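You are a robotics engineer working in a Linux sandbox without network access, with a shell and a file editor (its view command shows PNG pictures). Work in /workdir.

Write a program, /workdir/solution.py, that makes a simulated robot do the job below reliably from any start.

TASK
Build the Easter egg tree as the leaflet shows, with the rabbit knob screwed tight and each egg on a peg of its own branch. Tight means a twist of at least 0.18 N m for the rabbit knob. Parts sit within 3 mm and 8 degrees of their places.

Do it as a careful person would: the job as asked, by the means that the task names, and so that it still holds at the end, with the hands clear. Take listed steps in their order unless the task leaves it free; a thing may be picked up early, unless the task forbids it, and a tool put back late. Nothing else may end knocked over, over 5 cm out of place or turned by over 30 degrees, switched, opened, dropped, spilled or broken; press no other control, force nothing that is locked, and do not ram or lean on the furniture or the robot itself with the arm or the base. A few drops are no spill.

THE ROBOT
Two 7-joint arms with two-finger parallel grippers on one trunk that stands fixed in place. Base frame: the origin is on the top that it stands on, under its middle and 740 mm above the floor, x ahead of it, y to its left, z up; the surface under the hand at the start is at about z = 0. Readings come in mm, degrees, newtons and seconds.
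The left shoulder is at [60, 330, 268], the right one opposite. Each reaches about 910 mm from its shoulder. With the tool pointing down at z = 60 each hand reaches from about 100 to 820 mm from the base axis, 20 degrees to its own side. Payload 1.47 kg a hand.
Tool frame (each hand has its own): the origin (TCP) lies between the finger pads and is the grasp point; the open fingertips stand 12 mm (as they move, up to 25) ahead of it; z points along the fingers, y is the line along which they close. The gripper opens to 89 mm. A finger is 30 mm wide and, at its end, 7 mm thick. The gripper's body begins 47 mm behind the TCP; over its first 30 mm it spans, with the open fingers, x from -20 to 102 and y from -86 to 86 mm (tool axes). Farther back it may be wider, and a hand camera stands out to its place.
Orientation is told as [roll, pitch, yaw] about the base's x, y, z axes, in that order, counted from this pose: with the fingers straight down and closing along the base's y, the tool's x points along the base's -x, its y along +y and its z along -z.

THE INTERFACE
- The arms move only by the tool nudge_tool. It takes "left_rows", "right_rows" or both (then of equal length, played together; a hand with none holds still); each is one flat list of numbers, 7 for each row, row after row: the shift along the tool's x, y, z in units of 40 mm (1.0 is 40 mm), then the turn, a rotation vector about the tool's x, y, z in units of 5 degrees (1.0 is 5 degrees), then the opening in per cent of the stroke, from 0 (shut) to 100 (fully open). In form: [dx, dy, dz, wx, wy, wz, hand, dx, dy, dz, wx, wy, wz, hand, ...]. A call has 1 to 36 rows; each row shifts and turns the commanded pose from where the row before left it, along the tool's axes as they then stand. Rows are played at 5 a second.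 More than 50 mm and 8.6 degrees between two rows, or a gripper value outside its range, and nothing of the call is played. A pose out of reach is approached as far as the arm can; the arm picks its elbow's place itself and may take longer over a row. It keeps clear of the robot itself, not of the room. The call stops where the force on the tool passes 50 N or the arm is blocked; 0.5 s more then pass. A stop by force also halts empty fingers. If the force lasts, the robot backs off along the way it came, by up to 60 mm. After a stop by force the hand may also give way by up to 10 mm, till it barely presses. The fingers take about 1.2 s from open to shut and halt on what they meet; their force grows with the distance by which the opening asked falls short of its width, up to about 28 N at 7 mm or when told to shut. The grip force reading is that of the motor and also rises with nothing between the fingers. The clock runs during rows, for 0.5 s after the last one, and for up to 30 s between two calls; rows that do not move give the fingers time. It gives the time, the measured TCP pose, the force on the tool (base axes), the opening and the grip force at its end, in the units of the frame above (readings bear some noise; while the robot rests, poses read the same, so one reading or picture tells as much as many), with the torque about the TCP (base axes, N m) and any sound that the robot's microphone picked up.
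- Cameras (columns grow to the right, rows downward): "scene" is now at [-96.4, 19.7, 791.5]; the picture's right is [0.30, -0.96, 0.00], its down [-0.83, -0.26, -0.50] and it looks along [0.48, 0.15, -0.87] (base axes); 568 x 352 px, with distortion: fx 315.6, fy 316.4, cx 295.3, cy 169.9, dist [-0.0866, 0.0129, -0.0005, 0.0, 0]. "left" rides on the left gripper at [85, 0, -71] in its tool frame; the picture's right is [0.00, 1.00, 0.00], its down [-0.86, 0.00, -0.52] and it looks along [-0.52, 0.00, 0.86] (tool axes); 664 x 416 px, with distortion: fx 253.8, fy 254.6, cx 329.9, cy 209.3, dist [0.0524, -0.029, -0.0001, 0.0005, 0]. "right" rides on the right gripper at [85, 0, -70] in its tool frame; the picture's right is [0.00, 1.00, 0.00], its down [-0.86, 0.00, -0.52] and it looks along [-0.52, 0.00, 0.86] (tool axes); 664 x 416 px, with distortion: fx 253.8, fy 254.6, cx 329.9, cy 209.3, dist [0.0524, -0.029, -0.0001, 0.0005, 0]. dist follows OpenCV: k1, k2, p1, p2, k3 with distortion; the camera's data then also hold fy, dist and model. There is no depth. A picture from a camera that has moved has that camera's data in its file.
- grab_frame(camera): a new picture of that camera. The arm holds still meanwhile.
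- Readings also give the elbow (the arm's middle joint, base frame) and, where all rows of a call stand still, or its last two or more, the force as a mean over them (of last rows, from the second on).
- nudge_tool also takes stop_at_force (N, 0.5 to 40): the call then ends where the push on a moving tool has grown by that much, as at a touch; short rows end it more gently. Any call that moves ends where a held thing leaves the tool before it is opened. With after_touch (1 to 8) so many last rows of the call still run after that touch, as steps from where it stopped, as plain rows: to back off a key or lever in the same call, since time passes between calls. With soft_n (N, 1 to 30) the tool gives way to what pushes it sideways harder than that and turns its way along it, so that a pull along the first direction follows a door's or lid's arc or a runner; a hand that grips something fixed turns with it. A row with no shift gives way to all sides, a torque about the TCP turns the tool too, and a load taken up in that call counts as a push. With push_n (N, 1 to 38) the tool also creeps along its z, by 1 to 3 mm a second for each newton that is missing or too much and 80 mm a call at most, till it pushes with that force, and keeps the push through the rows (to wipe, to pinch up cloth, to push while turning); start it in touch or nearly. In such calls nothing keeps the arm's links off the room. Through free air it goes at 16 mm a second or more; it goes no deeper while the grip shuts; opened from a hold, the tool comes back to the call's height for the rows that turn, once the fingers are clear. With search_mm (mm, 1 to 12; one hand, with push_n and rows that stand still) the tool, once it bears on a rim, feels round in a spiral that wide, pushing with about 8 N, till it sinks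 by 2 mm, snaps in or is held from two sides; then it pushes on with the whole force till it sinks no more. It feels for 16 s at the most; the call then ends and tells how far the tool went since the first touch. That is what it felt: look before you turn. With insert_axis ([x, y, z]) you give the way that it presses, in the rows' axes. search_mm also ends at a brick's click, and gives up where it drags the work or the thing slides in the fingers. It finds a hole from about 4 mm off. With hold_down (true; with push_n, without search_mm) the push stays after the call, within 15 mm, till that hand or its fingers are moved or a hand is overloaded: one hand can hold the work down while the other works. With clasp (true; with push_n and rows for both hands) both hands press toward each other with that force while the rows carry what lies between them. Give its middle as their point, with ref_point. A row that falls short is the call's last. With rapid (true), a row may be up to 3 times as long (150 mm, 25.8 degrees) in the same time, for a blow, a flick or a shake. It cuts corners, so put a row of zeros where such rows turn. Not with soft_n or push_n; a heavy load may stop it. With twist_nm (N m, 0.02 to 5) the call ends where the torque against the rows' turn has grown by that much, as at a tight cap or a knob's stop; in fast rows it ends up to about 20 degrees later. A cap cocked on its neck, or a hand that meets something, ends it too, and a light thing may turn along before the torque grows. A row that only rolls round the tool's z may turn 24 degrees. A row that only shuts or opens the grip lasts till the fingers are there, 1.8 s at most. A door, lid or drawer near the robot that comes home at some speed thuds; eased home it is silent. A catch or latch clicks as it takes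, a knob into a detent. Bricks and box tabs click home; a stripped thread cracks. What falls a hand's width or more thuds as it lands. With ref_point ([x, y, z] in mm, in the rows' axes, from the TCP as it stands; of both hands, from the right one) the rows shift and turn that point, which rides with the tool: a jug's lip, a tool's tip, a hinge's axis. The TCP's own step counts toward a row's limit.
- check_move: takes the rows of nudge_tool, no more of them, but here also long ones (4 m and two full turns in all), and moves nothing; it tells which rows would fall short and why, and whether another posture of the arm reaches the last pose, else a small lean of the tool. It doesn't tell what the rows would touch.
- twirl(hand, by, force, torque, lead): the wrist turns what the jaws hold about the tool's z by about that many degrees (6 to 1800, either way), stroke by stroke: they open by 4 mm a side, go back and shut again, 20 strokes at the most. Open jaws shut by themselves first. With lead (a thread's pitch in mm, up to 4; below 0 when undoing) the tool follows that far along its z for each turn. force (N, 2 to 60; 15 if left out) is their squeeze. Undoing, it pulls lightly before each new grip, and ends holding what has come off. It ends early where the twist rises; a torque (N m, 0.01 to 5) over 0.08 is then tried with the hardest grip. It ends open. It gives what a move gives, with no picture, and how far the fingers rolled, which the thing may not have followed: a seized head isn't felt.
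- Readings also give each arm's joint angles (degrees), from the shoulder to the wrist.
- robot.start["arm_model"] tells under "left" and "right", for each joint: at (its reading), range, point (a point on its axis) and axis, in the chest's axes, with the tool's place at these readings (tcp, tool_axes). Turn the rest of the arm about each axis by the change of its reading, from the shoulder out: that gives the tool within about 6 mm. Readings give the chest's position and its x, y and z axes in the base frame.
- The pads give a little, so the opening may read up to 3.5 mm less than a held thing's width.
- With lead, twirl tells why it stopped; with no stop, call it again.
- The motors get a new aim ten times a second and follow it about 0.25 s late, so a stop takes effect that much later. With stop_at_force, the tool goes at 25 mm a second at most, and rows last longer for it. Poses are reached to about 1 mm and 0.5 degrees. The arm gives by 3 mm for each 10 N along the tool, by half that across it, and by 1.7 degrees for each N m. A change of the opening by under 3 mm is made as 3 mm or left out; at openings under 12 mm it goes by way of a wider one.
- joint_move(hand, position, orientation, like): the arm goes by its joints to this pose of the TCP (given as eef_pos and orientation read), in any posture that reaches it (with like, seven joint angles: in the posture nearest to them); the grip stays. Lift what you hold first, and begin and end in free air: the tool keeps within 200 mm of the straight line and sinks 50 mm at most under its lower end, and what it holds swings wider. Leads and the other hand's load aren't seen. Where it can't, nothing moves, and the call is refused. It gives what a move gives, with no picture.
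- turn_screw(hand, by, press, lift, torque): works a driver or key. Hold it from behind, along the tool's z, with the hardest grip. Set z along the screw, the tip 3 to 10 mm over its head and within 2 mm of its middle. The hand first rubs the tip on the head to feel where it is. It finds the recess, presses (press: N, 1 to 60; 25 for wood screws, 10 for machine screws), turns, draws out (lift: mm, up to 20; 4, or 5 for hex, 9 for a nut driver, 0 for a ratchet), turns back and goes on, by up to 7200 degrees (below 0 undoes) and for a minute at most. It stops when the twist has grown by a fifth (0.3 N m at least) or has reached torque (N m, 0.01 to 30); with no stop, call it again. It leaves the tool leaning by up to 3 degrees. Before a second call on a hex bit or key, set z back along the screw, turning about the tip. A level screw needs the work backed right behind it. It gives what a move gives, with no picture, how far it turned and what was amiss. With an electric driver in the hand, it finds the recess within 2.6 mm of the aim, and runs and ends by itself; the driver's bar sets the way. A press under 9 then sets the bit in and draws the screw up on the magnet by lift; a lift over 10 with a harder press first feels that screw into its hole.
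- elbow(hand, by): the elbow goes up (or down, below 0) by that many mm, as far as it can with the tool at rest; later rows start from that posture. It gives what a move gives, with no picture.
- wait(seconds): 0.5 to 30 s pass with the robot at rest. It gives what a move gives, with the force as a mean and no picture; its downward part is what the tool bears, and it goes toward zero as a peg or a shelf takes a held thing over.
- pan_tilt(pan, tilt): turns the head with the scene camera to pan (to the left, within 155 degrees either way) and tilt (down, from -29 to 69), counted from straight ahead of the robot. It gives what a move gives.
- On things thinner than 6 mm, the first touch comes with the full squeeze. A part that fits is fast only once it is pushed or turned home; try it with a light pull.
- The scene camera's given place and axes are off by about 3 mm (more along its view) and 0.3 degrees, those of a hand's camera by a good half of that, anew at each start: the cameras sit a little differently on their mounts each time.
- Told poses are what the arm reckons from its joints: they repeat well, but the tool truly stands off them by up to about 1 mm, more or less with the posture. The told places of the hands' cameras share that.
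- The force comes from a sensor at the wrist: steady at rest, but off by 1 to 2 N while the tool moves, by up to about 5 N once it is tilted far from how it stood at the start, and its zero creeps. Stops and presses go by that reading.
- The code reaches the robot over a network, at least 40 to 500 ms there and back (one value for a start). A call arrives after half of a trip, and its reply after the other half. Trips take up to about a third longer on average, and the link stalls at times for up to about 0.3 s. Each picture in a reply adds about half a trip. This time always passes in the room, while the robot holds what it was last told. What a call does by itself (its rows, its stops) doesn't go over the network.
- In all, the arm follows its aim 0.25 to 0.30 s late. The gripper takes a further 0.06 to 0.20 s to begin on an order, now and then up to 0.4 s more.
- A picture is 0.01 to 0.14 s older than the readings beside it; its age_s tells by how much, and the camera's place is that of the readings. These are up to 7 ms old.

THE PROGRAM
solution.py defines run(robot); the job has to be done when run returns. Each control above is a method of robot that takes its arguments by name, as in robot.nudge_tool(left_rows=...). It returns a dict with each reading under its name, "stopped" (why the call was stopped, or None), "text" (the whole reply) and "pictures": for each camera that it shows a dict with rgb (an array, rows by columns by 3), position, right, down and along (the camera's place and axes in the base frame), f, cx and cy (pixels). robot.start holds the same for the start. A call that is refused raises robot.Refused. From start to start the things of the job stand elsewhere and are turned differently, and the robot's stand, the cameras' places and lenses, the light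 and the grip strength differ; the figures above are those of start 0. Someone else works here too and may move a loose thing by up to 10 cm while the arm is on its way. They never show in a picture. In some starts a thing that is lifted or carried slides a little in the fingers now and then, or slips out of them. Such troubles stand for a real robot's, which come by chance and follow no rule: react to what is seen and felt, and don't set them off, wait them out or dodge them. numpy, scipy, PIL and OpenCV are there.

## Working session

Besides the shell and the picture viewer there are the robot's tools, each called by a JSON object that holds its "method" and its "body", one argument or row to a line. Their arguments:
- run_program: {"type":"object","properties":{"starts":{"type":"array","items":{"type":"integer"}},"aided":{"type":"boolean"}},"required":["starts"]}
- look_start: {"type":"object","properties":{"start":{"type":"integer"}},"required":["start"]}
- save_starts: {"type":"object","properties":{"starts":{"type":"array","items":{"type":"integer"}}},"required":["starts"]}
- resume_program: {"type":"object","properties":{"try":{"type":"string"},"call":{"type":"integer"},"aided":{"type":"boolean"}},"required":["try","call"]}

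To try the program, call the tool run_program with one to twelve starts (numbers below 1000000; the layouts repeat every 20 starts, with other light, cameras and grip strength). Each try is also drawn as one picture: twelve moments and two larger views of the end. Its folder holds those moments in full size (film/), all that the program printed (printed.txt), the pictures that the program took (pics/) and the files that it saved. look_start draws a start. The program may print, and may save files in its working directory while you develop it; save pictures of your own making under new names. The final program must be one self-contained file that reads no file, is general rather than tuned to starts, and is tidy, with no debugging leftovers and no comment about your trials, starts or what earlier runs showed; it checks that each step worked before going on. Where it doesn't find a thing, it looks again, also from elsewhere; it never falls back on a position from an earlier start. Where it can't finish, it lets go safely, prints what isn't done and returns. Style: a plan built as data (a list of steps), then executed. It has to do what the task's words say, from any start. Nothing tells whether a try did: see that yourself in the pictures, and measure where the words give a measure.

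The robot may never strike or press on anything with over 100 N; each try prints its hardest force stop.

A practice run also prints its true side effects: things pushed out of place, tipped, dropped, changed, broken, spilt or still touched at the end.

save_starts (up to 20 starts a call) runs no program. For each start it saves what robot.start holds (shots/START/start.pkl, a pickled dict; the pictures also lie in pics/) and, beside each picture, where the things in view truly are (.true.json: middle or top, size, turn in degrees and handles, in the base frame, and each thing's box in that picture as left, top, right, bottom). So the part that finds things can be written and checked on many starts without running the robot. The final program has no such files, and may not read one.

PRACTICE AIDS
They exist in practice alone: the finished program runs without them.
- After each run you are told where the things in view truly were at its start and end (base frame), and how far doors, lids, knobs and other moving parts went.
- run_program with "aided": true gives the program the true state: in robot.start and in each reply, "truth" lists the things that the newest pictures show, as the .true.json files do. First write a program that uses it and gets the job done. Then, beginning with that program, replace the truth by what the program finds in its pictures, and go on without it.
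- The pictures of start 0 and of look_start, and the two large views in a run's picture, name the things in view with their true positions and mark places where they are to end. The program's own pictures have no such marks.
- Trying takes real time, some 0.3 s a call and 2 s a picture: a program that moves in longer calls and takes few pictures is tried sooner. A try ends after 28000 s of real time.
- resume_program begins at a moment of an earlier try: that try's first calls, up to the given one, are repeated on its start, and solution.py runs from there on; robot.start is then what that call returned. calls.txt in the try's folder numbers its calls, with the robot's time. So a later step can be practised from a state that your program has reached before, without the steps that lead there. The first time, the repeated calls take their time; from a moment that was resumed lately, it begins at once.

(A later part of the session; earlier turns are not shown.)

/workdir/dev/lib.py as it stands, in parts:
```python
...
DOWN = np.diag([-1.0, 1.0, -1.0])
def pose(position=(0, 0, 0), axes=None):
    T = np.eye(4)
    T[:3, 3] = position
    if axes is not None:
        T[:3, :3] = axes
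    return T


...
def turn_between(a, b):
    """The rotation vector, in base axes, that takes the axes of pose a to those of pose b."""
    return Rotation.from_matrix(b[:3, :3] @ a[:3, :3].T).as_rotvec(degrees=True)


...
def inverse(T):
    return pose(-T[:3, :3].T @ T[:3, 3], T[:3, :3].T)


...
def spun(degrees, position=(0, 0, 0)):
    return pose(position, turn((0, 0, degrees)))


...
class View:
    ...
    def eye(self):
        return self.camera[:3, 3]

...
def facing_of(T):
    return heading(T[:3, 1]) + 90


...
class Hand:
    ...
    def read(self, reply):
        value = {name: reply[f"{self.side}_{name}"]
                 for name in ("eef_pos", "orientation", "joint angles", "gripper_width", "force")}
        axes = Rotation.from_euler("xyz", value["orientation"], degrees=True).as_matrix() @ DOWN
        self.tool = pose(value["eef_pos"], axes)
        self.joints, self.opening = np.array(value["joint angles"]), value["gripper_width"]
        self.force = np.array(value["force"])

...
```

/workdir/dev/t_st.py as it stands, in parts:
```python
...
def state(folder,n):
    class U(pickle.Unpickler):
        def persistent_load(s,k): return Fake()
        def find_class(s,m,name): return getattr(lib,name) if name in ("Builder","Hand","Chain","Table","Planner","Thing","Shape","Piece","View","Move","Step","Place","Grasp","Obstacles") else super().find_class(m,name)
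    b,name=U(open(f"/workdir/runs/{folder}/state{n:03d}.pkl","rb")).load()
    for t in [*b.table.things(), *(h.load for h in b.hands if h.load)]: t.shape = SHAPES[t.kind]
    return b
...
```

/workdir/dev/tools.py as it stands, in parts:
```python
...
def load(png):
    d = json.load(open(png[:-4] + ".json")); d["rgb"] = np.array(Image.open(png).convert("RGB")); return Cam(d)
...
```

```bash
cd /workdir/dev && for s in 28 24; do echo "=== $s"; grep -E "^ PICK|^ R |^ L |^ D |^ C " ../runs/021_start$s/log.txt | cut -c1-150 | sed 's/^ PICK \(#[0-9]*\) t=[0-9]* \([a-z ]*\)\[.*\] \(left\|right\).*off=\([-0-9]*\) lean=\([-0-9]*\).*/P \1 \2 \3 off \4 lean \5/' | head -75; done
```

```text
=== 28
P #43 foot  right off 0 lean -0
 R #47 foot s=0.92 n=224 k=1 moved [-2.1  0.8] -0.3 err [0.4 1.7] 0.3
 R #55 foot s=0.94 n=226 k=1 moved [-0.6  0.9] -0.1 err [-0.2  1.5] -0.6
P #55 rabbit knob  left off -20 lean -65
 L #66 load s=0.83 n=50 k=1 moved [ 0.1  0.1  1.1 -0.   0.2 -0. ] err None None
P #70 longest branch  left off 76 lean -0
 R #80 foot s=1.00 n=104 k=1 moved [0.8 1.1] 0.0 err [0.6 2.6] -0.5
 L #80 load s=0.89 n=166 k=1 moved [-0.7 -0.2  0.5  0.1 -0.1 -0. ] err [ 1.1  1.1 -0.3] tilt 0 vs 0.5
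 D #90 True [ -0.1  -0.7 152.9][-0.3 -0.2  0.3] [  0.7  -0.3 152.7][-0.3  0.4  0. ] [ -1.1  -0.6 152.3][ 0.9 -2.2  1.3] [-0.7 -1.7 -1.4]free
 C #93 longest branch s=0.73 n=138 k=3 colour 0.79 contrast 0.79 share 0.96 dz 1.3
P #93 bead  left off 11 lean 41
 R #103 foot s=0.79 n=162 k=1 moved [-0.4 -0.9] -0.2 err [0.2 1.7] -0.7
 L #103 load s=0.73 n=102 k=245 moved [-0.4 -0.1  0.6 -0.  -1.   0. ] err [0.5 1.2 0.4] tilt 0 vs 0.8
 D #107 True [0.4 0.3 0.4]free
 C #110 bead none colour 0.90 contrast 0.90 share 0.22 dz 0.0
P #110 long branch  left off 88 lean -0
 R #120 foot s=1.00 n=94 k=1 moved [ 2.4 -1.2] 0.2 err [ 1.6 -0.5] -0.5
 L #120 load s=0.80 n=115 k=1 moved [-1.5 -0.1  0.7 -0.   0.2 -0.1] err [-0.8  1.7 -0.1] tilt 0 vs 0.4
 D #136 False [-0.  -0.6 99.7][-0.5 -0.3 -0.2] [ 1.9  0.7 99.8][ 0.2  0.1 -0.1] [-1.2 -0.3 96. ][0.1 0.5 0.1] [ 0.3  2.1 97.7][0.1 0.2 0.3] [-0.2 -1.5
 R #138 foot s=0.96 n=97 k=2 moved [ 4.1 -4.6] 0.1 err [ 1.7 -0.1] -0.4
 L #138 load s=0.52 n=116 k=245 moved [  0.9   0.  -12.3   0.1  -7.5   0. ] err [ 0.6  0.7 -1.6] tilt 9 vs 7.9
 D #154 False [ -0.2  -0.7 102.2][ 0.4  0.  -0.4] [  1.5  -0.2 101.6][-0.3  0.1  0.5] [ -1.3   0.1 100.5][ 0.3 -0.3  0.3] [ -0.3   1.6 101. ][-0.2 -0.
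 L #158 load s=0.48 n=82 k=245 moved [-2.   0.2 -8.8 -0.  -6.6  0.1] err [-2.   0.5 -2. ] tilt 6 vs 6.8
P #166 long branch  right off 76 lean -0
 R #175 foot s=0.96 n=98 k=2 moved [-4.3  4.4] -0.0 err [-1.6  1.3] -0.4
 L #175 load s=0.90 n=130 k=1 moved [-0.8 -0.2 -0.1  0.   0.2  0.2] err [ 0.7  0.2 -0.2] tilt 0 vs 0.2
 D #182 True [  0.   -0.1 105.8][-0.2 -0.8  0.6] [ -0.2  -1.  105.9][-0.9 -0.4  0.9] [-1.5 -1.7 -0. ]free
 C #185 long branch s=0.87 n=130 k=1 colour 0.86 contrast 0.72 share 0.95 dz 0.5
P #185 bead  left off 11 lean 41
 R #196 foot s=0.78 n=160 k=2 moved [ 3.1 -1.2] -0.2 err [1.5 0.1] -0.6
 L #196 load s=0.77 n=80 k=1 moved [ 0.4 -0.2 -1.2 -0.1  0.1  0.1] err [2.4 1.6 0.8] tilt 1 vs 0.8
 D #201 True [ 1.   0.1 91.1][-0.3 -0.3  1.4] [1.9 0.7 0.5]free
 C #204 bead s=0.88 n=56 k=1 colour 1.00 contrast 0.97 share 0.61 dz 0.2
P #204 short branch  left off 42 lean -0
 R #215 foot s=0.91 n=100 k=1 moved [0.6 3.1] 0.2 err [1.1 2.2] -0.4
 L #215 load s=0.80 n=177 k=1 moved [-0.7 -0.1  0.7 -0.1  0.3  0.2] err [1.3 0.9 0.2] tilt 1 vs 0.6
 D #220 True [-0.1 -1.3 56.9][-0.1 -1.2  0. ] [-0.6 -2.3 -0.2]free
 C #223 short branch s=0.83 n=149 k=1 colour 0.98 contrast 0.76 share 1.00 dz 0.4
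P #223 bead  right off 0 lean -0
 R #234 foot s=0.94 n=154 k=1 moved [-1.1 -1.2] -0.0 err [0. 1.] -0.4
 L #234 load s=0.76 n=97 k=245 moved [ 0.9  0.  -0.7  0.1 -0.1 -0. ] err [1.  1.2 0.7] tilt 0 vs 0.6
 D #237 True [ 0.3 -0.1  0.5]free
 C #240 bead s=0.88 n=76 k=1 colour 0.91 contrast 0.86 share 1.00 dz -0.2
P #240 shortest branch  left off 0 lean -0
 R #251 foot s=1.00 n=72 k=1 moved [ 2.3 -2.1] -0.1 err [ 2.3 -1.1] -0.5
 L #251 load s=0.73 n=214 k=245 moved [-0.1 -0.   0.1  0.   0.3  0. ] err [0.5 1.  0.4] tilt 0 vs 0.0
 D #256 True [ 0.6 -0.8  9.8][-0.4 -1.   0.2] [-0.  -2.5 -0.3]free
 C #259 shortest branch s=0.87 n=186 k=1 colour 0.98 contrast 0.63 share 1.00 dz 0.3
P #259 rabbit knob  left off 0 lean -0
 C #264 rabbit knob none colour 0.00 contrast 0.00 share 0.00 dz 0.0
P #268 rabbit knob  left off -19 lean -60
 L #278 load s=0.66 n=51 k=245 moved [-0.2 -0.1  2.6 -0.  -2.8 -0. ] err [17.6  0.5 17.7] tilt 90 vs 2.9
P #282 rabbit knob  left off 0 lean -0
 C #291 rabbit knob none colour 0.00 contrast 0.00 share 0.00 dz 0.0
P #295 rabbit knob  left off -18 lean -55
 L #305 load s=0.53 n=48 k=245 moved [-0.7  0.   1.1 -0.   0.2 -0. ] err [-0.6 -0.4  1.7] tilt 3 vs 0.3
P #309 rabbit knob  left off 0 lean -0
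 R #319 foot s=0.99 n=73 k=1 moved [-0.3  1.1] 0.1 err [ 2. -0.] -0.4
 R #319 shortest branch s=0.80 n=132 k=1 moved [-0.8  0.1] 0.1 err [1.2 1.1] -0.3
 L #319 load s=0.50 n=61 k=245 moved [ 0.2  0.   0.4  0.1 -0.1 -0. ] err None None
 D #330 True [ 0.5 -0.1  9.5][-0.3 -0.6  0.4] [ 1.5  0.4 10.1][-0.5  0.1  0.5] [-1.1 -0.4  8.6][-0.  -0.8  0.6] [ 0.2  1.4 10.4][-0.3 -0.   0.5] [-0.7
 C #369 rabbit knob s=0.79 n=57 k=1 colour 0.83 contrast 0.77 share 1.00 dz -0.7
P #369 pink egg  right off 3 lean 10
 R #380 foot s=0.88 n=86 k=1 moved [-2.4 -1.3] -1.9 err [-1.4 -0.3] -0.4
 R #380 longest branch s=0.59 n=61 k=15 moved [0.  0.1] -0.3 err [-1.4 -0.1] 0.4
 L #380 load s=0.84 n=92 k=1 moved [-0.5  0.   0.   0.   0.3  0. ] err [-0.1  0.1 -0.3] tilt 0 vs 0.6
 D #387 True [-0.3 -0.2  7.8][-0.4 -0.4  0.4] [ 2.1  0.3 10.6][0.1 0.1 0.8] [-1.5 -0.  -0.2][-0.1 -0.   0.8]
 C #390 pink egg s=0.99 n=79 k=1 colour 1.00 contrast 1.00 share 1.00 dz 0.2
P #390 pink egg  left off 0 lean -0
 R #401 foot s=0.90 n=71 k=1 moved [1.7 1.3] 0.7 err [0.3 1. ] 0.3
 R #401 longest branch s=0.68 n=47 k=15 moved [0.7 1.2] -0.8 err [1.  2.3] 0.2
 L #401 load s=0.82 n=92 k=1 moved [-0.8 -0.   0.4 -0.  -0.6  0. ] err [ 0.8  1.5 -0.2] tilt 0 vs 1.0
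 D #406 True [-0.2 -0.1  8.9][-0.5 -0.8 -0.1] [-0.7 -1.3  6.8][-0.1  0.1 -0.5]
 C #409 pink egg s=0.95 n=66 k=1 colour 1.00 contrast 1.00 share 1.00 dz 0.6
P #409 blue egg  left off 3 lean 10
=== 24
P #5 longest branch  left off 76 lean -0
 R #14 foot s=0.67 n=102 k=15 moved [-1.9 -0.6] -0.1 err [-3.9 -0.1] -0.3
 L #14 load s=0.78 n=173 k=1 moved [-0.3 -0.3  0.4 -0.1  0.1  0.3] err [ 2.   1.9 -0.5] tilt 0 vs 0.2
 D #22 True [  0.3  -0.1 156.3][0.3 0.6 1.6] [  2.2  -0.4 154.7][ 0.6 -0.7  1.1] [ 2.4 -1.8 -0.5]free
 C #25 longest branch s=0.80 n=135 k=1 colour 0.82 contrast 0.78 share 0.94 dz 3.1
P #25 bead  left off 11 lean 41
 R #35 foot s=0.95 n=155 k=1 moved [ 2.6 -0.9] 0.1 err [-0.3 -0. ] -0.2
 L #35 load s=0.78 n=84 k=2 moved [ 1.2  0.  -1.5 -0.   1.8  0. ] err [ 0.6  0.1 -0.3] tilt 1 vs 1.5
 D #41 True [  0.7   0.5 139.1][ 0.4 -0.7  0.1] [ 1.  -0.4  0.6]free
 C #44 bead none colour 1.00 contrast 1.00 share 0.06 dz 0.0
P #44 long branch  left off 76 lean -0
 C #54 long branch none colour 0.00 contrast 0.00 share 0.00 dz 0.0
P #66 long branch  left off 76 lean -0
 R #75 foot s=1.00 n=97 k=1 moved [2.6 1.7] -0.0 err [2.4 1.6] -0.2
 L #75 load s=0.81 n=144 k=1 moved [-0.3  0.1  0.2 -0.   0.3 -0.3] err [ 0.7  2.6 -0.3] tilt 0 vs 0.1
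 D #80 True [  0.5  -0.7 105.4][-0.3 -0.9  0.6] [-0.4 -1.8  0.1]free
 C #83 long branch s=0.89 n=131 k=1 colour 0.81 contrast 0.60 share 0.96 dz -0.2
P #83 bead  right off 11 lean 41
 R #94 foot s=0.84 n=150 k=1 moved [-3.1  0.6] -0.2 err [-0.8  2.2] -0.5
 L #94 load s=0.88 n=83 k=1 moved [ 0.9  0.3 -1.2 -0.3 -1.4  0.3] err [-0.6  0.4  0.4] tilt 1 vs 1.4
 D #99 True [ 0.5 -0.2 90.4][ 0.4 -0.8  0.2] [ 1.9 -1.   0.3]free
 C #102 bead s=0.92 n=52 k=1 colour 1.00 contrast 0.96 share 0.58 dz -0.4
P #102 short branch  right off 42 lean -0
 R #112 foot s=0.92 n=89 k=1 moved [-0.6  0.5] 0.1 err [-1.4  1.7] -0.4
 L #112 load s=0.78 n=176 k=1 moved [ 0.7 -0.2 -0.1  0.  -0.2  0.5] err [ 0.5  1.7 -0. ] tilt 0 vs 0.5
 D #117 True [-0.2 -1.7 57.2][ 0.8 -1.9  1.4] [ 0.9 -2.7  0.2]free
 C #120 short branch s=0.92 n=151 k=1 colour 0.98 contrast 0.78 share 1.00 dz 0.4
P #120 bead  right off 0 lean -0
 R #130 foot s=0.93 n=159 k=1 moved [ 0.9 -0.4] 0.1 err [-0.5  1.2] -0.3
 L #130 load s=0.84 n=110 k=1 moved [ 0.9 -0.1 -0.4  0.1 -0.1 -0. ] err [0.6 0.7 0.4] tilt 0 vs 0.5
 D #137 True [ 0.6 -0.8 42.7][-0.4 -0.5  0.2] [ 1.3 -1.2 42.9][-0.9 -0.7  1. ] [ 0.1 -2.1  0. ]free
 C #140 bead s=0.95 n=77 k=1 colour 0.92 contrast 0.90 share 1.00 dz -0.7
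P #140 shortest branch  left off 42 lean -0
 R #151 foot s=0.97 n=78 k=1 moved [ 2.9 -0.7] 0.2 err [2.5 0.6] -0.1
 L #151 load s=0.74 n=143 k=245 moved [-1.4 -0.3  0.5 -0.1  0.3  0. ] err [ 0.1  1.9 -0.5] tilt 0 vs 0.2
 D #154 True [-0.5 -0.9  0.9]free
 C #157 shortest branch s=0.87 n=156 k=1 colour 0.98 contrast 0.57 share 1.00 dz 0.4
P #157 rabbit knob  right off -20 lean -65
 L #169 load s=0.72 n=56 k=245 moved [ 0.6 -0.1  0.8  0.  -0.3  0. ] err None None
P #173 rabbit knob  right off 0 lean -0
 R #184 foot s=0.93 n=82 k=2 moved [-3.2  0. ] 0.6 err [-0.8  0.6] 0.5
 R #184 shortest branch s=0.82 n=136 k=1 moved [ 0.4 -0.1] 0.7 err [-1.4  0.5] 0.2
 L #184 load s=0.70 n=52 k=245 moved [-0.8 -0.   0.8  0.1 -0.4  0. ] err None None
 D #191 True [-0.8 -0.5  8. ][-0.6 -0.4 -0.6] [ 2.1  0.5 10.7][-0.1 -0.1  0.8] [-1.2 -0.3  5.2][-0.2  0.2  0.7]
 C #230 rabbit knob s=0.83 n=59 k=1 colour 0.47 contrast 0.42 share 1.00 dz -0.4
P #230 pink egg  left off 0 lean -0
 R #241 foot s=0.99 n=75 k=1 moved [-0.2  1.9] -0.9 err [-1.   2.5] -0.4
 R #241 longest branch s=0.88 n=49 k=1 moved [0.4 0. ] 0.1 err [0.4 2.5] -0.3
 L #241 load s=0.80 n=96 k=1 moved [-0.6 -0.1 -0.   0.  -0.5  0. ] err [1.8 1.9 0.2] tilt 0 vs 0.8
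 D #246 True [ 0.2 -0.9  9.9][-0.9 -0.8  0.2] [-1.  -1.6 -0.1]free
 C #249 pink egg s=0.97 n=71 k=1 colour 1.00 contrast 1.00 share 1.00 dz -0.1
P #249 pink egg  right off 3 lean 10
 R #261 foot s=0.98 n=85 k=1 moved [ 0.6 -3.1] 0.2 err [-0.4 -0.7] -0.2
 R #261 longest branch s=0.82 n=49 k=2 moved [-0.5 -0.1] -0.3 err [ 0.5 -0.7] -0.4
 L #261 load s=0.94 n=94 k=1 moved [ 0.7 -0.1  0.1  0.1 -0.2 -0. ] err [-0.6 -0.2  0.4] tilt 0 vs 0.7
 D #264 True [-0.3  0.2  0.3]free
 C #267 pink egg s=0.99 n=80 k=1 colour 1.00 contrast 1.00 share 1.00 dz 0.0
P #267 blue egg  right off 3 lean 10
 R #277 foot s=0.95 n=85 k=1 moved [-1.3  0.4] -0.0 err [-1.7 -0.2] -0.2
 R #277 long branch s=0.87 n=55 k=1 moved [-0.1  0.4] -1.4 err [-1.8  0.2] -0.6
 L #277 load s=0.85 n=92 k=1 moved [-0.8 -0.   0.1  0.1 -0.3 -0. ] err [ 1.   0.2 -0.2] tilt 0 vs 0.7
 D #282 True [-0.5 -0.2  7.8][-0.9 -1.1  0.2] [-1.2 -1.3 -0.2]free
 C #285 blue egg s=0.90 n=79 k=1 colour 1.00 contrast 1.00 share 1.00 dz 0.7
P #285 blue egg  right off 3 lean 10
 R #295 foot s=0.94 n=93 k=2 moved [2.5 1. ] 0.1 err [0.8 0.8] -0.1
 R #295 long branch s=0.71 n=56 k=15 moved [-0.2 -1.1] 1.3 err [0.5 0.1] 0.8
 L #295 load s=0.84 n=95 k=1 moved [ 0.7  0.1 -0.1  0.1 -0.5 -0. ] err [-0.4  0.7 -0.2] tilt 0 vs 0.6
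 D #306 True [ 0.  -0.   9.3][-0.1 -0.8  0.3] [ 1.8  0.7 10.8][-0.1  0.   0.8] [-1.1 -0.7  7.9][ 0.2 -0.3  0.8] [ 0.   1.9 10.7][0.4 0.1 0.7] [-0.2 -1
 C #309 blue egg s=0.95 n=80 k=1 colour 1.00 contrast 1.00 share 1.00 dz 0.4
P #309 yellow egg  right off 0 lean -0
 R #319 foot s=1.00 n=85 k=1 moved [-2.8  0.2] -0.1 err [-2.  1.] -0.3
 R #319 short branch s=0.68 n=53 k=15 moved [1.7 0.1] -1.1 err [-0.3  1.1] -0.3
 L #319 load s=0.84 n=93 k=1 moved [-0.7 -0.2 -0.7 -0.1 -1.  -0. ] err [1.3 1.4 0.4] tilt 0 vs 1.0
 D #322 True [-0.3 -0.6  0.4][-0.5 -0.9  0.4]
 C #325 yellow egg s=0.97 n=70 k=1 colour 1.00 contrast 1.00 share 1.00 dz 0.9
```

```bash
cd /workdir/dev && cat m.py; cat t_slide.py | head -40; cat t_st.py; python3 m.py 021_start24 241_longest 241_load 151_foot 151_load
```

```text
import sys,glob
from PIL import Image
run=glob.glob('/workdir/runs/'+sys.argv[1]+'*')[0];ims=[]
for a in sys.argv[2:]:
    im=Image.open(glob.glob(f'{run}/d{a}*')[0]);w,h=im.size
    ims.append(im.crop((w//2-330,h//2-330,w//2+330,h//2+330)))
n=min(3,len(ims));S=Image.new('RGB',(660*n,660*((len(ims)+n-1)//n)))
for k,im in enumerate(ims): S.paste(im,(660*(k%n),660*(k//n)))
S.save('/workdir/pics/z.png')
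from vt import *
import lib,re
def vload(run,n):
    d=pickle.load(open(f'{run}/v{n:03d}.pkl','rb'))
    c=sorted(glob.glob(f'{run}/pics/*_{d["side"]}.png'))
    best=min(c,key=lambda p:np.linalg.norm(np.array(json.load(open(p[:-4]+'.json'))['position'])-d['camera'][:3,3])+abs(int(p.split('/')[-1][:3])-n)*.3)
    v=View(pic(best));v.camera=d['camera'];v.screens=d['screens'];v.table_tone=d['tone'];v.tool=d['tool'];return v,d
def cases(pattern):
    for f in sorted(glob.glob(f'/workdir/runs/{pattern}/d*_load.jpg')):
        run=f.rsplit('/',1)[0];n=int(f.split('/')[-1][1:4]);v,d=vload(run,n)
        things=[Thing(k,T) for k,T,l in d['things']]
        yield run.split('/')[-1],n,v,d,moved_boxes(inverse(v.tool),[b for t in things for b in t.boxes])
_settle=lib.settle;PER=[]
def settle(view,T,start,matches,sigma,pivot):
    f=_settle(view,T,start,matches,sigma,pivot)
    PER[:]=[(len(m.weights),round(float(np.mean((m.weights>.15)&(np.abs(((m.pixels-view.project(apply(f.pose,m.points)))*m.normals).sum(1))<.9))),2)) for m in matches]
    return f
lib.settle=settle
if __name__=='__main__':
  for run,n,v,d,boxes in cases(sys.argv[1]):
    k,T=d['load'];own=v.seen_from(v.tool);print(run,n,k)
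    for x,z,t in ((0,0,0),(6,0,0),(0,5,0),(0,0,6)):
        P=pose((x,0,z),turn((0,t,0)))@T
        f=fit(own,P,SHAPES[k],(3,.5,1.5,.5,1.5,.5),boxes)
        print('   ',(x,z,t),'s=%.2f'%f.support,(f.pose[:3,3]-T[:3,3]).round(1),turn_between(T,f.pose)[1].round(1),PER)
import pickle, sys, time
from lib import *
import lib
class Fake:
    class Refused(Exception): pass
def state(folder,n):
    class U(pickle.Unpickler):
        def persistent_load(s,k): return Fake()
        def find_class(s,m,name): return getattr(lib,name) if name in ("Builder","Hand","Chain","Table","Planner","Thing","Shape","Piece","View","Move","Step","Place","Grasp","Obstacles") else super().find_class(m,name)
    b,name=U(open(f"/workdir/runs/{folder}/state{n:03d}.pkl","rb")).load()
    for t in [*b.table.things(), *(h.load for h in b.hands if h.load)]: t.shape = SHAPES[t.kind]
    return b
np.set_printoptions(suppress=True,precision=1,linewidth=200)
```

View /workdir/pics/z.png

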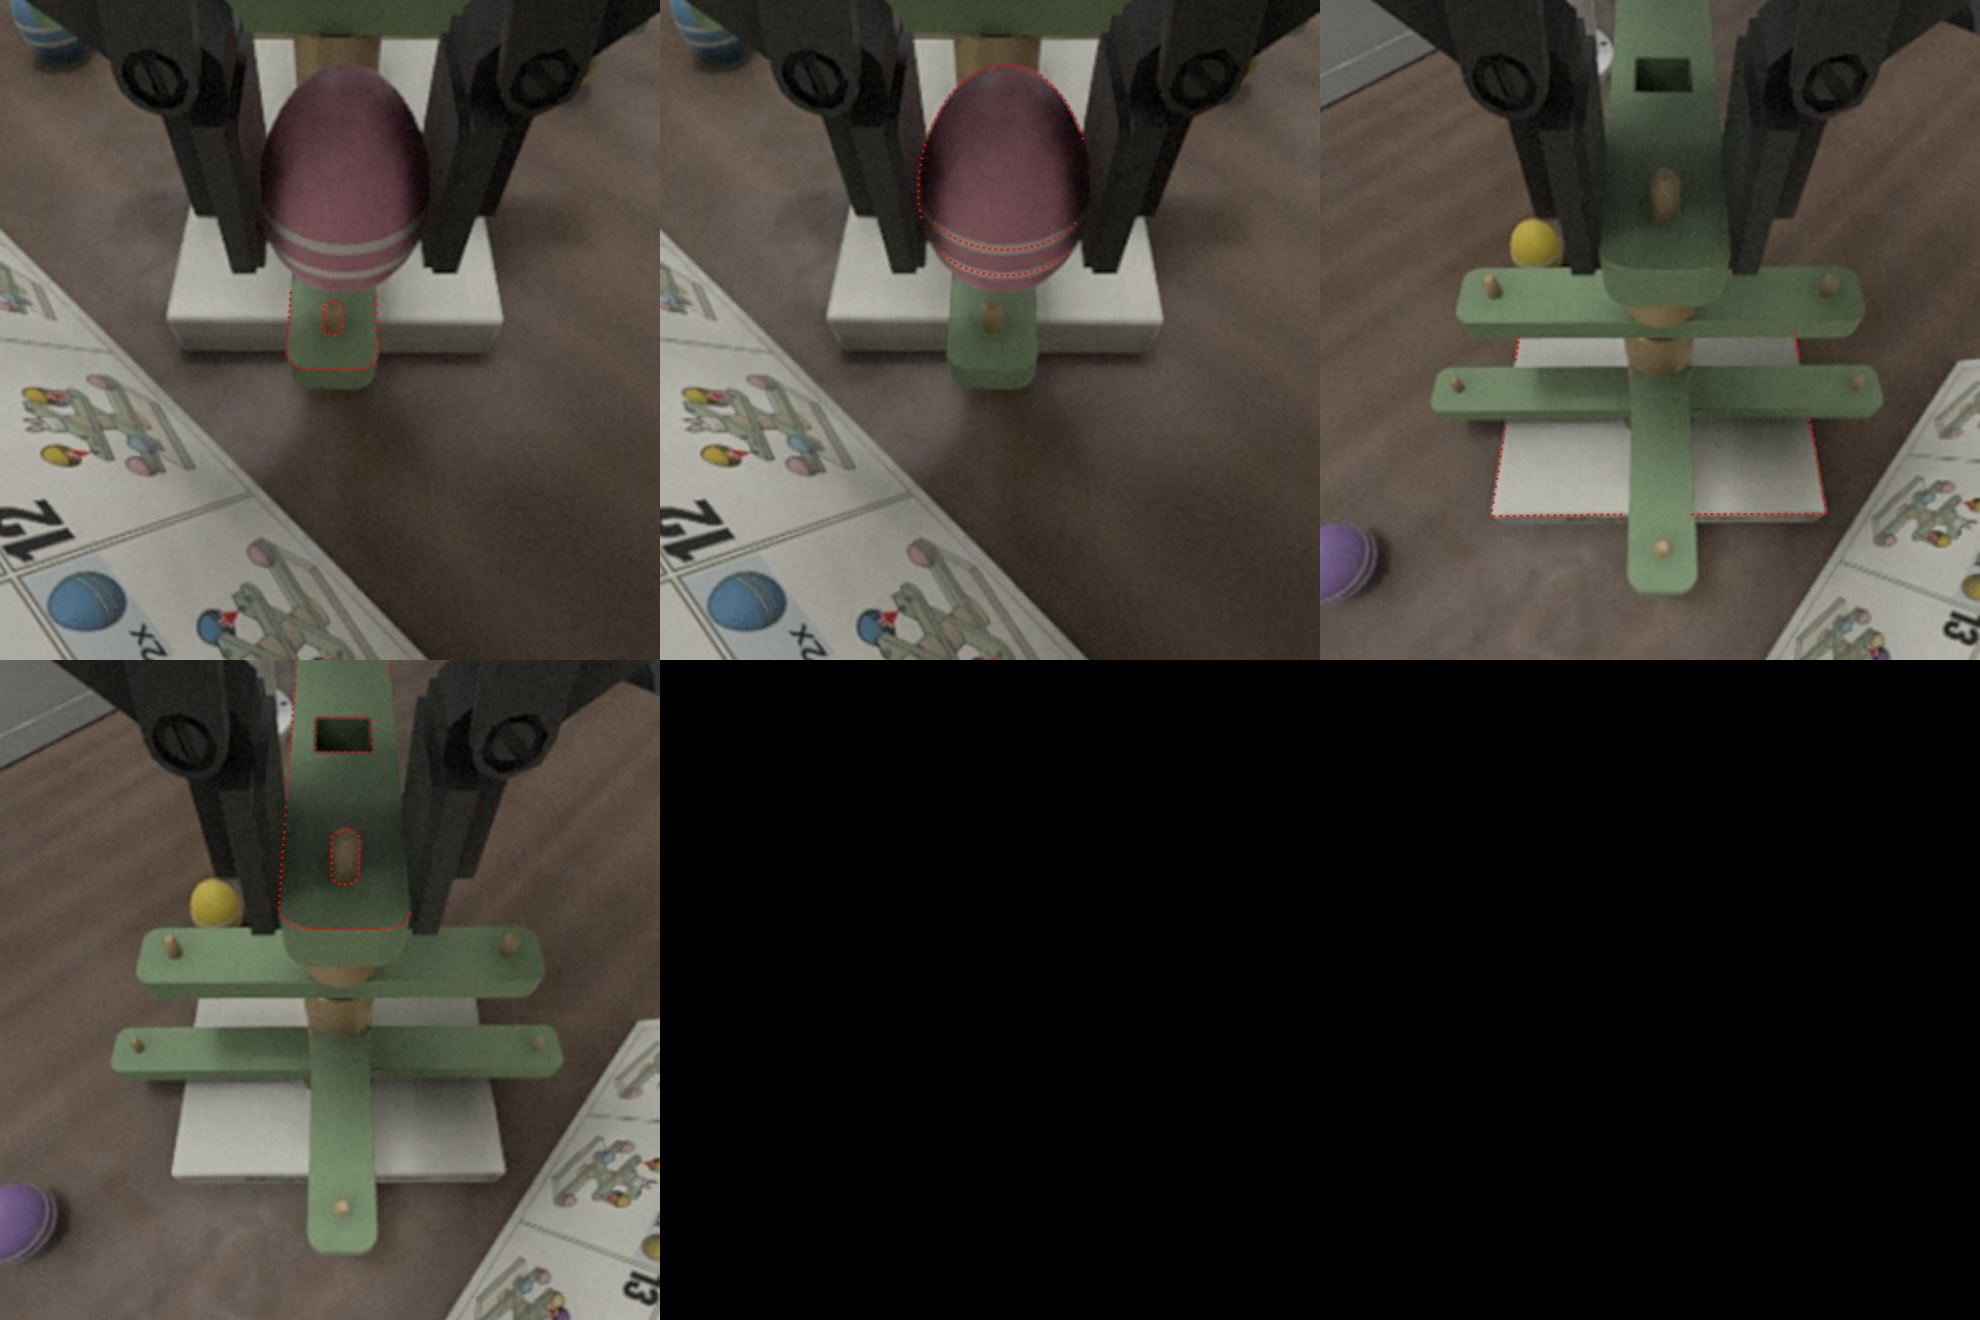

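```bash
cd /workdir/dev && cat > t_bias.py <<'E'
from t_st import *
import glob,re,json
np.set_printoptions(suppress=True,precision=2,linewidth=200)
for run in sorted(glob.glob('/workdir/runs/'+sys.argv[1]+'*')):
    log=open(run+'/log.txt').read().split('\n');last={};out={'left':[],'right':[]}
    for l in log:
        m=re.match(r'  #(\d+) t=\d+ \w+ ([lr]) .*?p=(\[.*?\]) o=(\[.*?\])',l)
        if m: last[m[2]]=pose(eval(m[3]),Rotation.from_euler('xyz',eval(m[4]),degrees=True).as_matrix()@DOWN)
        m=re.match(r'  #(\d+) picture (left|right)',l)
        if m and m[2][0] in last:
            d=pickle.load(open(f'{run}/v{int(m[1]):03d}.pkl','rb'));E=inverse(last[m[2][0]])@d['tool']
            out[m[2]].append(np.r_[E[:3,3],turn_between(np.eye(4),E)])
    n=sorted(glob.glob(run+'/state*'))[0];b=state(run.split('/')[-1],int(n[-7:-4]))
    for h in b.hands:
        a=np.array(out[h.side]);print(run[-7:],h.side,len(a),a.mean(0),a.std(0),'mount',h.mount[:3,3],'corr',h.correction[:3,3],turn_between(np.eye(4),h.correction))
E
python3 t_bias.py 021
```

```text
start21 left 13 [-0.87  0.14 -0.14 -0.03 -0.1  -0.03] [0.45 0.55 0.22 0.06 0.04 0.05] mount [ 85.6   0.2 -70.8] corr [ 2.25 -0.82 -1.32] [ 0.01  0.08 -0.04]
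start21 right 39 [-0.65  0.34 -0.25  0.01 -0.07  0.01] [0.3  0.33 0.22 0.05 0.04 0.04] mount [ 85.4  -0.3 -70.8] corr [0.02 0.1  1.56] [ 0.02 -0.    0.03]
start22 left 9 [-0.19  0.79  0.14  0.06  0.03  0.01] [0.32 0.32 0.19 0.05 0.04 0.03] mount [ 85.3  -0.5 -70.9] corr [1.04 0.89 0.87] [ 0.    0.03 -0.06]
start22 right 13 [ 0.06  0.44  0.02  0.05  0.03 -0.03] [0.21 0.26 0.29 0.03 0.03 0.03] mount [ 84.78  -0.3  -70.75] corr [-1.22 -2.91  1.33] [ 0.07 -0.11 -0.18]
start23 left 28 [ 0.94  0.55 -0.52 -0.04 -0.12  0.  ] [0.32 0.52 0.16 0.05 0.05 0.04] mount [ 84.6   -0.72 -70.6 ] corr [ 0.79  1.3  -1.54] [-0.01  0.07  0.13]
start23 right 23 [ 0.77 -0.09 -0.4  -0.05 -0.13  0.04] [0.3  0.23 0.2  0.07 0.06 0.04] mount [ 84.38   0.25 -70.85] corr [ 0.11 -1.28 -4.18] [ 0.03 -0.    0.  ]
start24 left 29 [ 0.05 -1.82  0.03  0.09 -0.1  -0.02] [0.54 0.51 0.22 0.05 0.05 0.04] mount [ 84.8    1.15 -71.  ] corr [ 1.13 -0.9   2.78] [ 0.03  0.08 -0.04]
start24 right 27 [-0.08 -0.81  0.01  0.07 -0.07 -0.04] [0.53 0.33 0.23 0.05 0.06 0.04] mount [ 85.1   0.6 -71.1] corr [-1.46  0.44  0.64] [ 0.02 -0.08 -0.13]
start28 left 56 [ 0.23 -1.09 -0.27  0.   -0.09 -0.04] [0.5  0.54 0.21 0.06 0.06 0.04] mount [ 84.7   0.7 -70.7] corr [-0.3  -1.25 -1.88] [0.02 0.1  0.21]
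start28 right 23 [ 0.13 -0.51 -0.15  0.05 -0.08  0.01] [0.28 0.41 0.21 0.05 0.06 0.04] mount [ 85.    0.3 -71. ] corr [ 0.23  0.22 -0.6 ] [ 0.02  0.01 -0.04]
start31 left 36 [-0.21  1.23 -0.1   0.03 -0.11  0.02] [0.45 0.39 0.23 0.06 0.05 0.03] mount [ 85.3  -0.9 -70.9] corr [ 1.64  0.86 -0.93] [-0.01  0.07 -0.02]
start31 right 19 [-0.11  0.56  0.02  0.16 -0.04  0.04] [0.19 0.26 0.17 0.04 0.06 0.04] mount [ 84.9  -0.6 -71.1] corr [ 0.49 -0.87 -4.22] [ 0.03 -0.   -0.01]
```

```bash
cd /workdir/dev && cat > t_bias2.py <<'E'
from t_st import *
import glob,re,json
np.set_printoptions(suppress=True,precision=2,linewidth=200)
for run in sorted(glob.glob('/workdir/runs/'+sys.argv[1]+'*')):
    log=open(run+'/log.txt').read().split('\n');last={};out={'left':[],'right':[]};errs={'left':[],'right':[]}
    n=sorted(glob.glob(run+'/state*'))[0];b=state(run.split('/')[-1],int(n[-7:-4]));H={h.side:h for h in b.hands}
    for l in log:
        m=re.match(r'  #(\d+) t=\d+ \w+ ([lr]) .*?p=(\[.*?\]) o=(\[.*?\])',l)
        if m: last[m[2]]=pose(eval(m[3]),Rotation.from_euler('xyz',eval(m[4]),degrees=True).as_matrix()@DOWN)
        m=re.match(r'  #(\d+) picture (left|right)',l)
        if m and m[2][0] in last:
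            d=pickle.load(open(f'{run}/v{int(m[1]):03d}.pkl','rb'));side=m[2]
            out[side].append((last[side[0]],d['tool']@H[side].mount))
        m=re.match(r' L #\d+ load s=0\.[789].* err \[(.*?)\]',l)
        if m:
            T=last[side[0]];e=np.array(m[1].split(),float);diff=(d['tool']-T)[:3,3]@spun(facing_of(T))[:3,:3]
            errs[side].append(np.r_[e,e-diff])
    for side,a in out.items():
        A=np.concatenate([np.c_[T[:3,:3],np.eye(3)] for T,C in a]);y=np.concatenate([(C-T)[:3,3] for T,C in a])
        x=np.linalg.lstsq(A,y,rcond=None)[0];e=np.array(errs[side])
        print(run[-7:],side,len(a),'m',x[:3],'c',x[3:],'res %.2f'%(A@x-y).std(),'load err cam/reading',e.mean(0) if len(e) else '',e.std(0) if len(e) else '')
E
python3 t_bias2.py 021; cat ../runs/021_start24/pics/*_left.json | head -c 900
```

```text
start21 left 13 m [ 85.08  -0.14 -71.05] c [-0.76 -0.07 -0.24] res 0.17 load err cam/reading [-0.6  -0.5   0.7   0.47 -0.17  0.44] [0.6  0.1  0.6  0.06 0.19 0.46]
start21 right 39 m [ 85.09   0.   -70.58] c [-0.37 -0.19  0.42] res 0.16 load err cam/reading [ 0.18 -0.32  0.58  0.72 -0.04  0.21] [0.58 0.33 0.44 0.48 0.34 0.34]
start22 left 9 m [ 85.04  -0.07 -70.67] c [-0.09 -0.62  0.17] res 0.17 load err cam/reading [ 0.   -0.6  -0.45  0.42  0.43 -0.15] [0.9  0.3  0.05 0.73 0.27 0.03]
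start22 right 13 m [ 85.19   0.01 -70.46] c [ 0.1  -0.42  0.46] res 0.16 load err cam/reading [ 1.52 -0.15 -0.13  1.7   0.2  -0.2 ] [0.8  0.23 0.29 0.97 0.2  0.24]
start23 left 28 m [ 85.13   0.03 -70.79] c [ 0.82 -0.27  0.13] res 0.17 load err cam/reading [ 1.45 -0.92  1.02  0.48 -0.29  0.54] [0.41 0.64 0.51 0.49 0.36 0.47]
start23 right 23 m [ 85.11  -0.04 -70.73] c [ 0.51 -0.03  0.31] res 0.15 load err cam/reading [ 1.02 -0.1   1.25  0.29 -0.17  0.9 ] [0.52 0.33 0.67 0.67 0.31 0.62]
start24 left 29 m [ 85.     0.06 -70.7 ] c [0.21 0.94 0.16] res 0.17 load err cam/reading [0.87 1.93 0.02 0.86 0.19 0.03] [0.74 0.72 0.4  0.45 0.41 0.4 ]
start24 right 27 m [ 85.12  -0.01 -70.54] c [-0.1   0.51  0.53] res 0.17 load err cam/reading [ 0.26  0.7   0.17  0.25 -0.1   0.06] [0.73 0.61 0.27 0.32 0.43 0.22]
start28 left 56 m [ 85.07  -0.   -70.49] c [0.45 0.72 0.32] res 0.20 load err cam/reading [ 0.78  1.25  0.22  0.54 -0.01  0.04] [0.73 0.43 0.35 0.74 0.35 0.36]
start28 right 23 m [ 85.06   0.01 -69.95] c [0.08 0.47 1.07] res 0.20 load err cam/reading [0.66 0.62 0.38 0.42 0.22 0.18] [0.45 0.52 0.53 0.42 0.34 0.53]
start31 left 36 m [ 85.07   0.01 -70.55] c [-0.04 -0.73  0.27] res 0.18 load err cam/reading [ 0.47 -1.07  0.34  0.56  0.2   0.12] [0.49 0.33 0.51 0.24 0.27 0.47]
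start31 right 19 m [ 85.03  -0.02 -70.72] c [ 0.21 -0.37  0.29] res 0.16 load err cam/reading [ 0.18 -0.16 -0.04  0.32  0.44 -0.01] [0.29 0.4  0.34 0.31 0.51 0.24]
{"position": [365.8, 107.4, 345.1], "right": [-0.0008, 1.0, 0.0011], "down": [0.8564, 0.0001, 0.5162], "along": [0.5162, 0.0012, -0.8564], "f": 253.8, "cx": 329.9, "cy": 209.3, "fy": 254.6, "dist": [0.0524, -0.029, -0.0001, 0.0005, 0], "model": "radial", "age_s": 0.04}{"position": [500.0, 312.7, 168.5], "right": [0.0033, -1.0, -0.0014], "down": [-0.8554, -0.0036, 0.518], "along": [-0.518, -0.0005, -0.8554], "f": 253.8, "cx": 329.9, "cy": 209.3, "fy": 254.6, "dist": [0.0524, -0.029, -0.0001, 0.0005, 0], "model": "radial", "age_s": 0.015}{"position": [530.2, 207.1, 329.8], "right": [0.6631, -0.7486, -0.0], "down": [-0.6413, -0.568, 0.5158], "along": [-0.3861, -0.342, -0.8568], "f": 253.8, "cx": 329.9, "cy": 209.3, "fy": 254.6, "dist": [0.0524, -0.029, -0.0001, 0.0005, 0], "model": "radial", "age_s": 0.037}{"position": [531.6, 206.5, 342.2], "right": [0.6689, -0.7433, -0.0108], "down": [-0.
```

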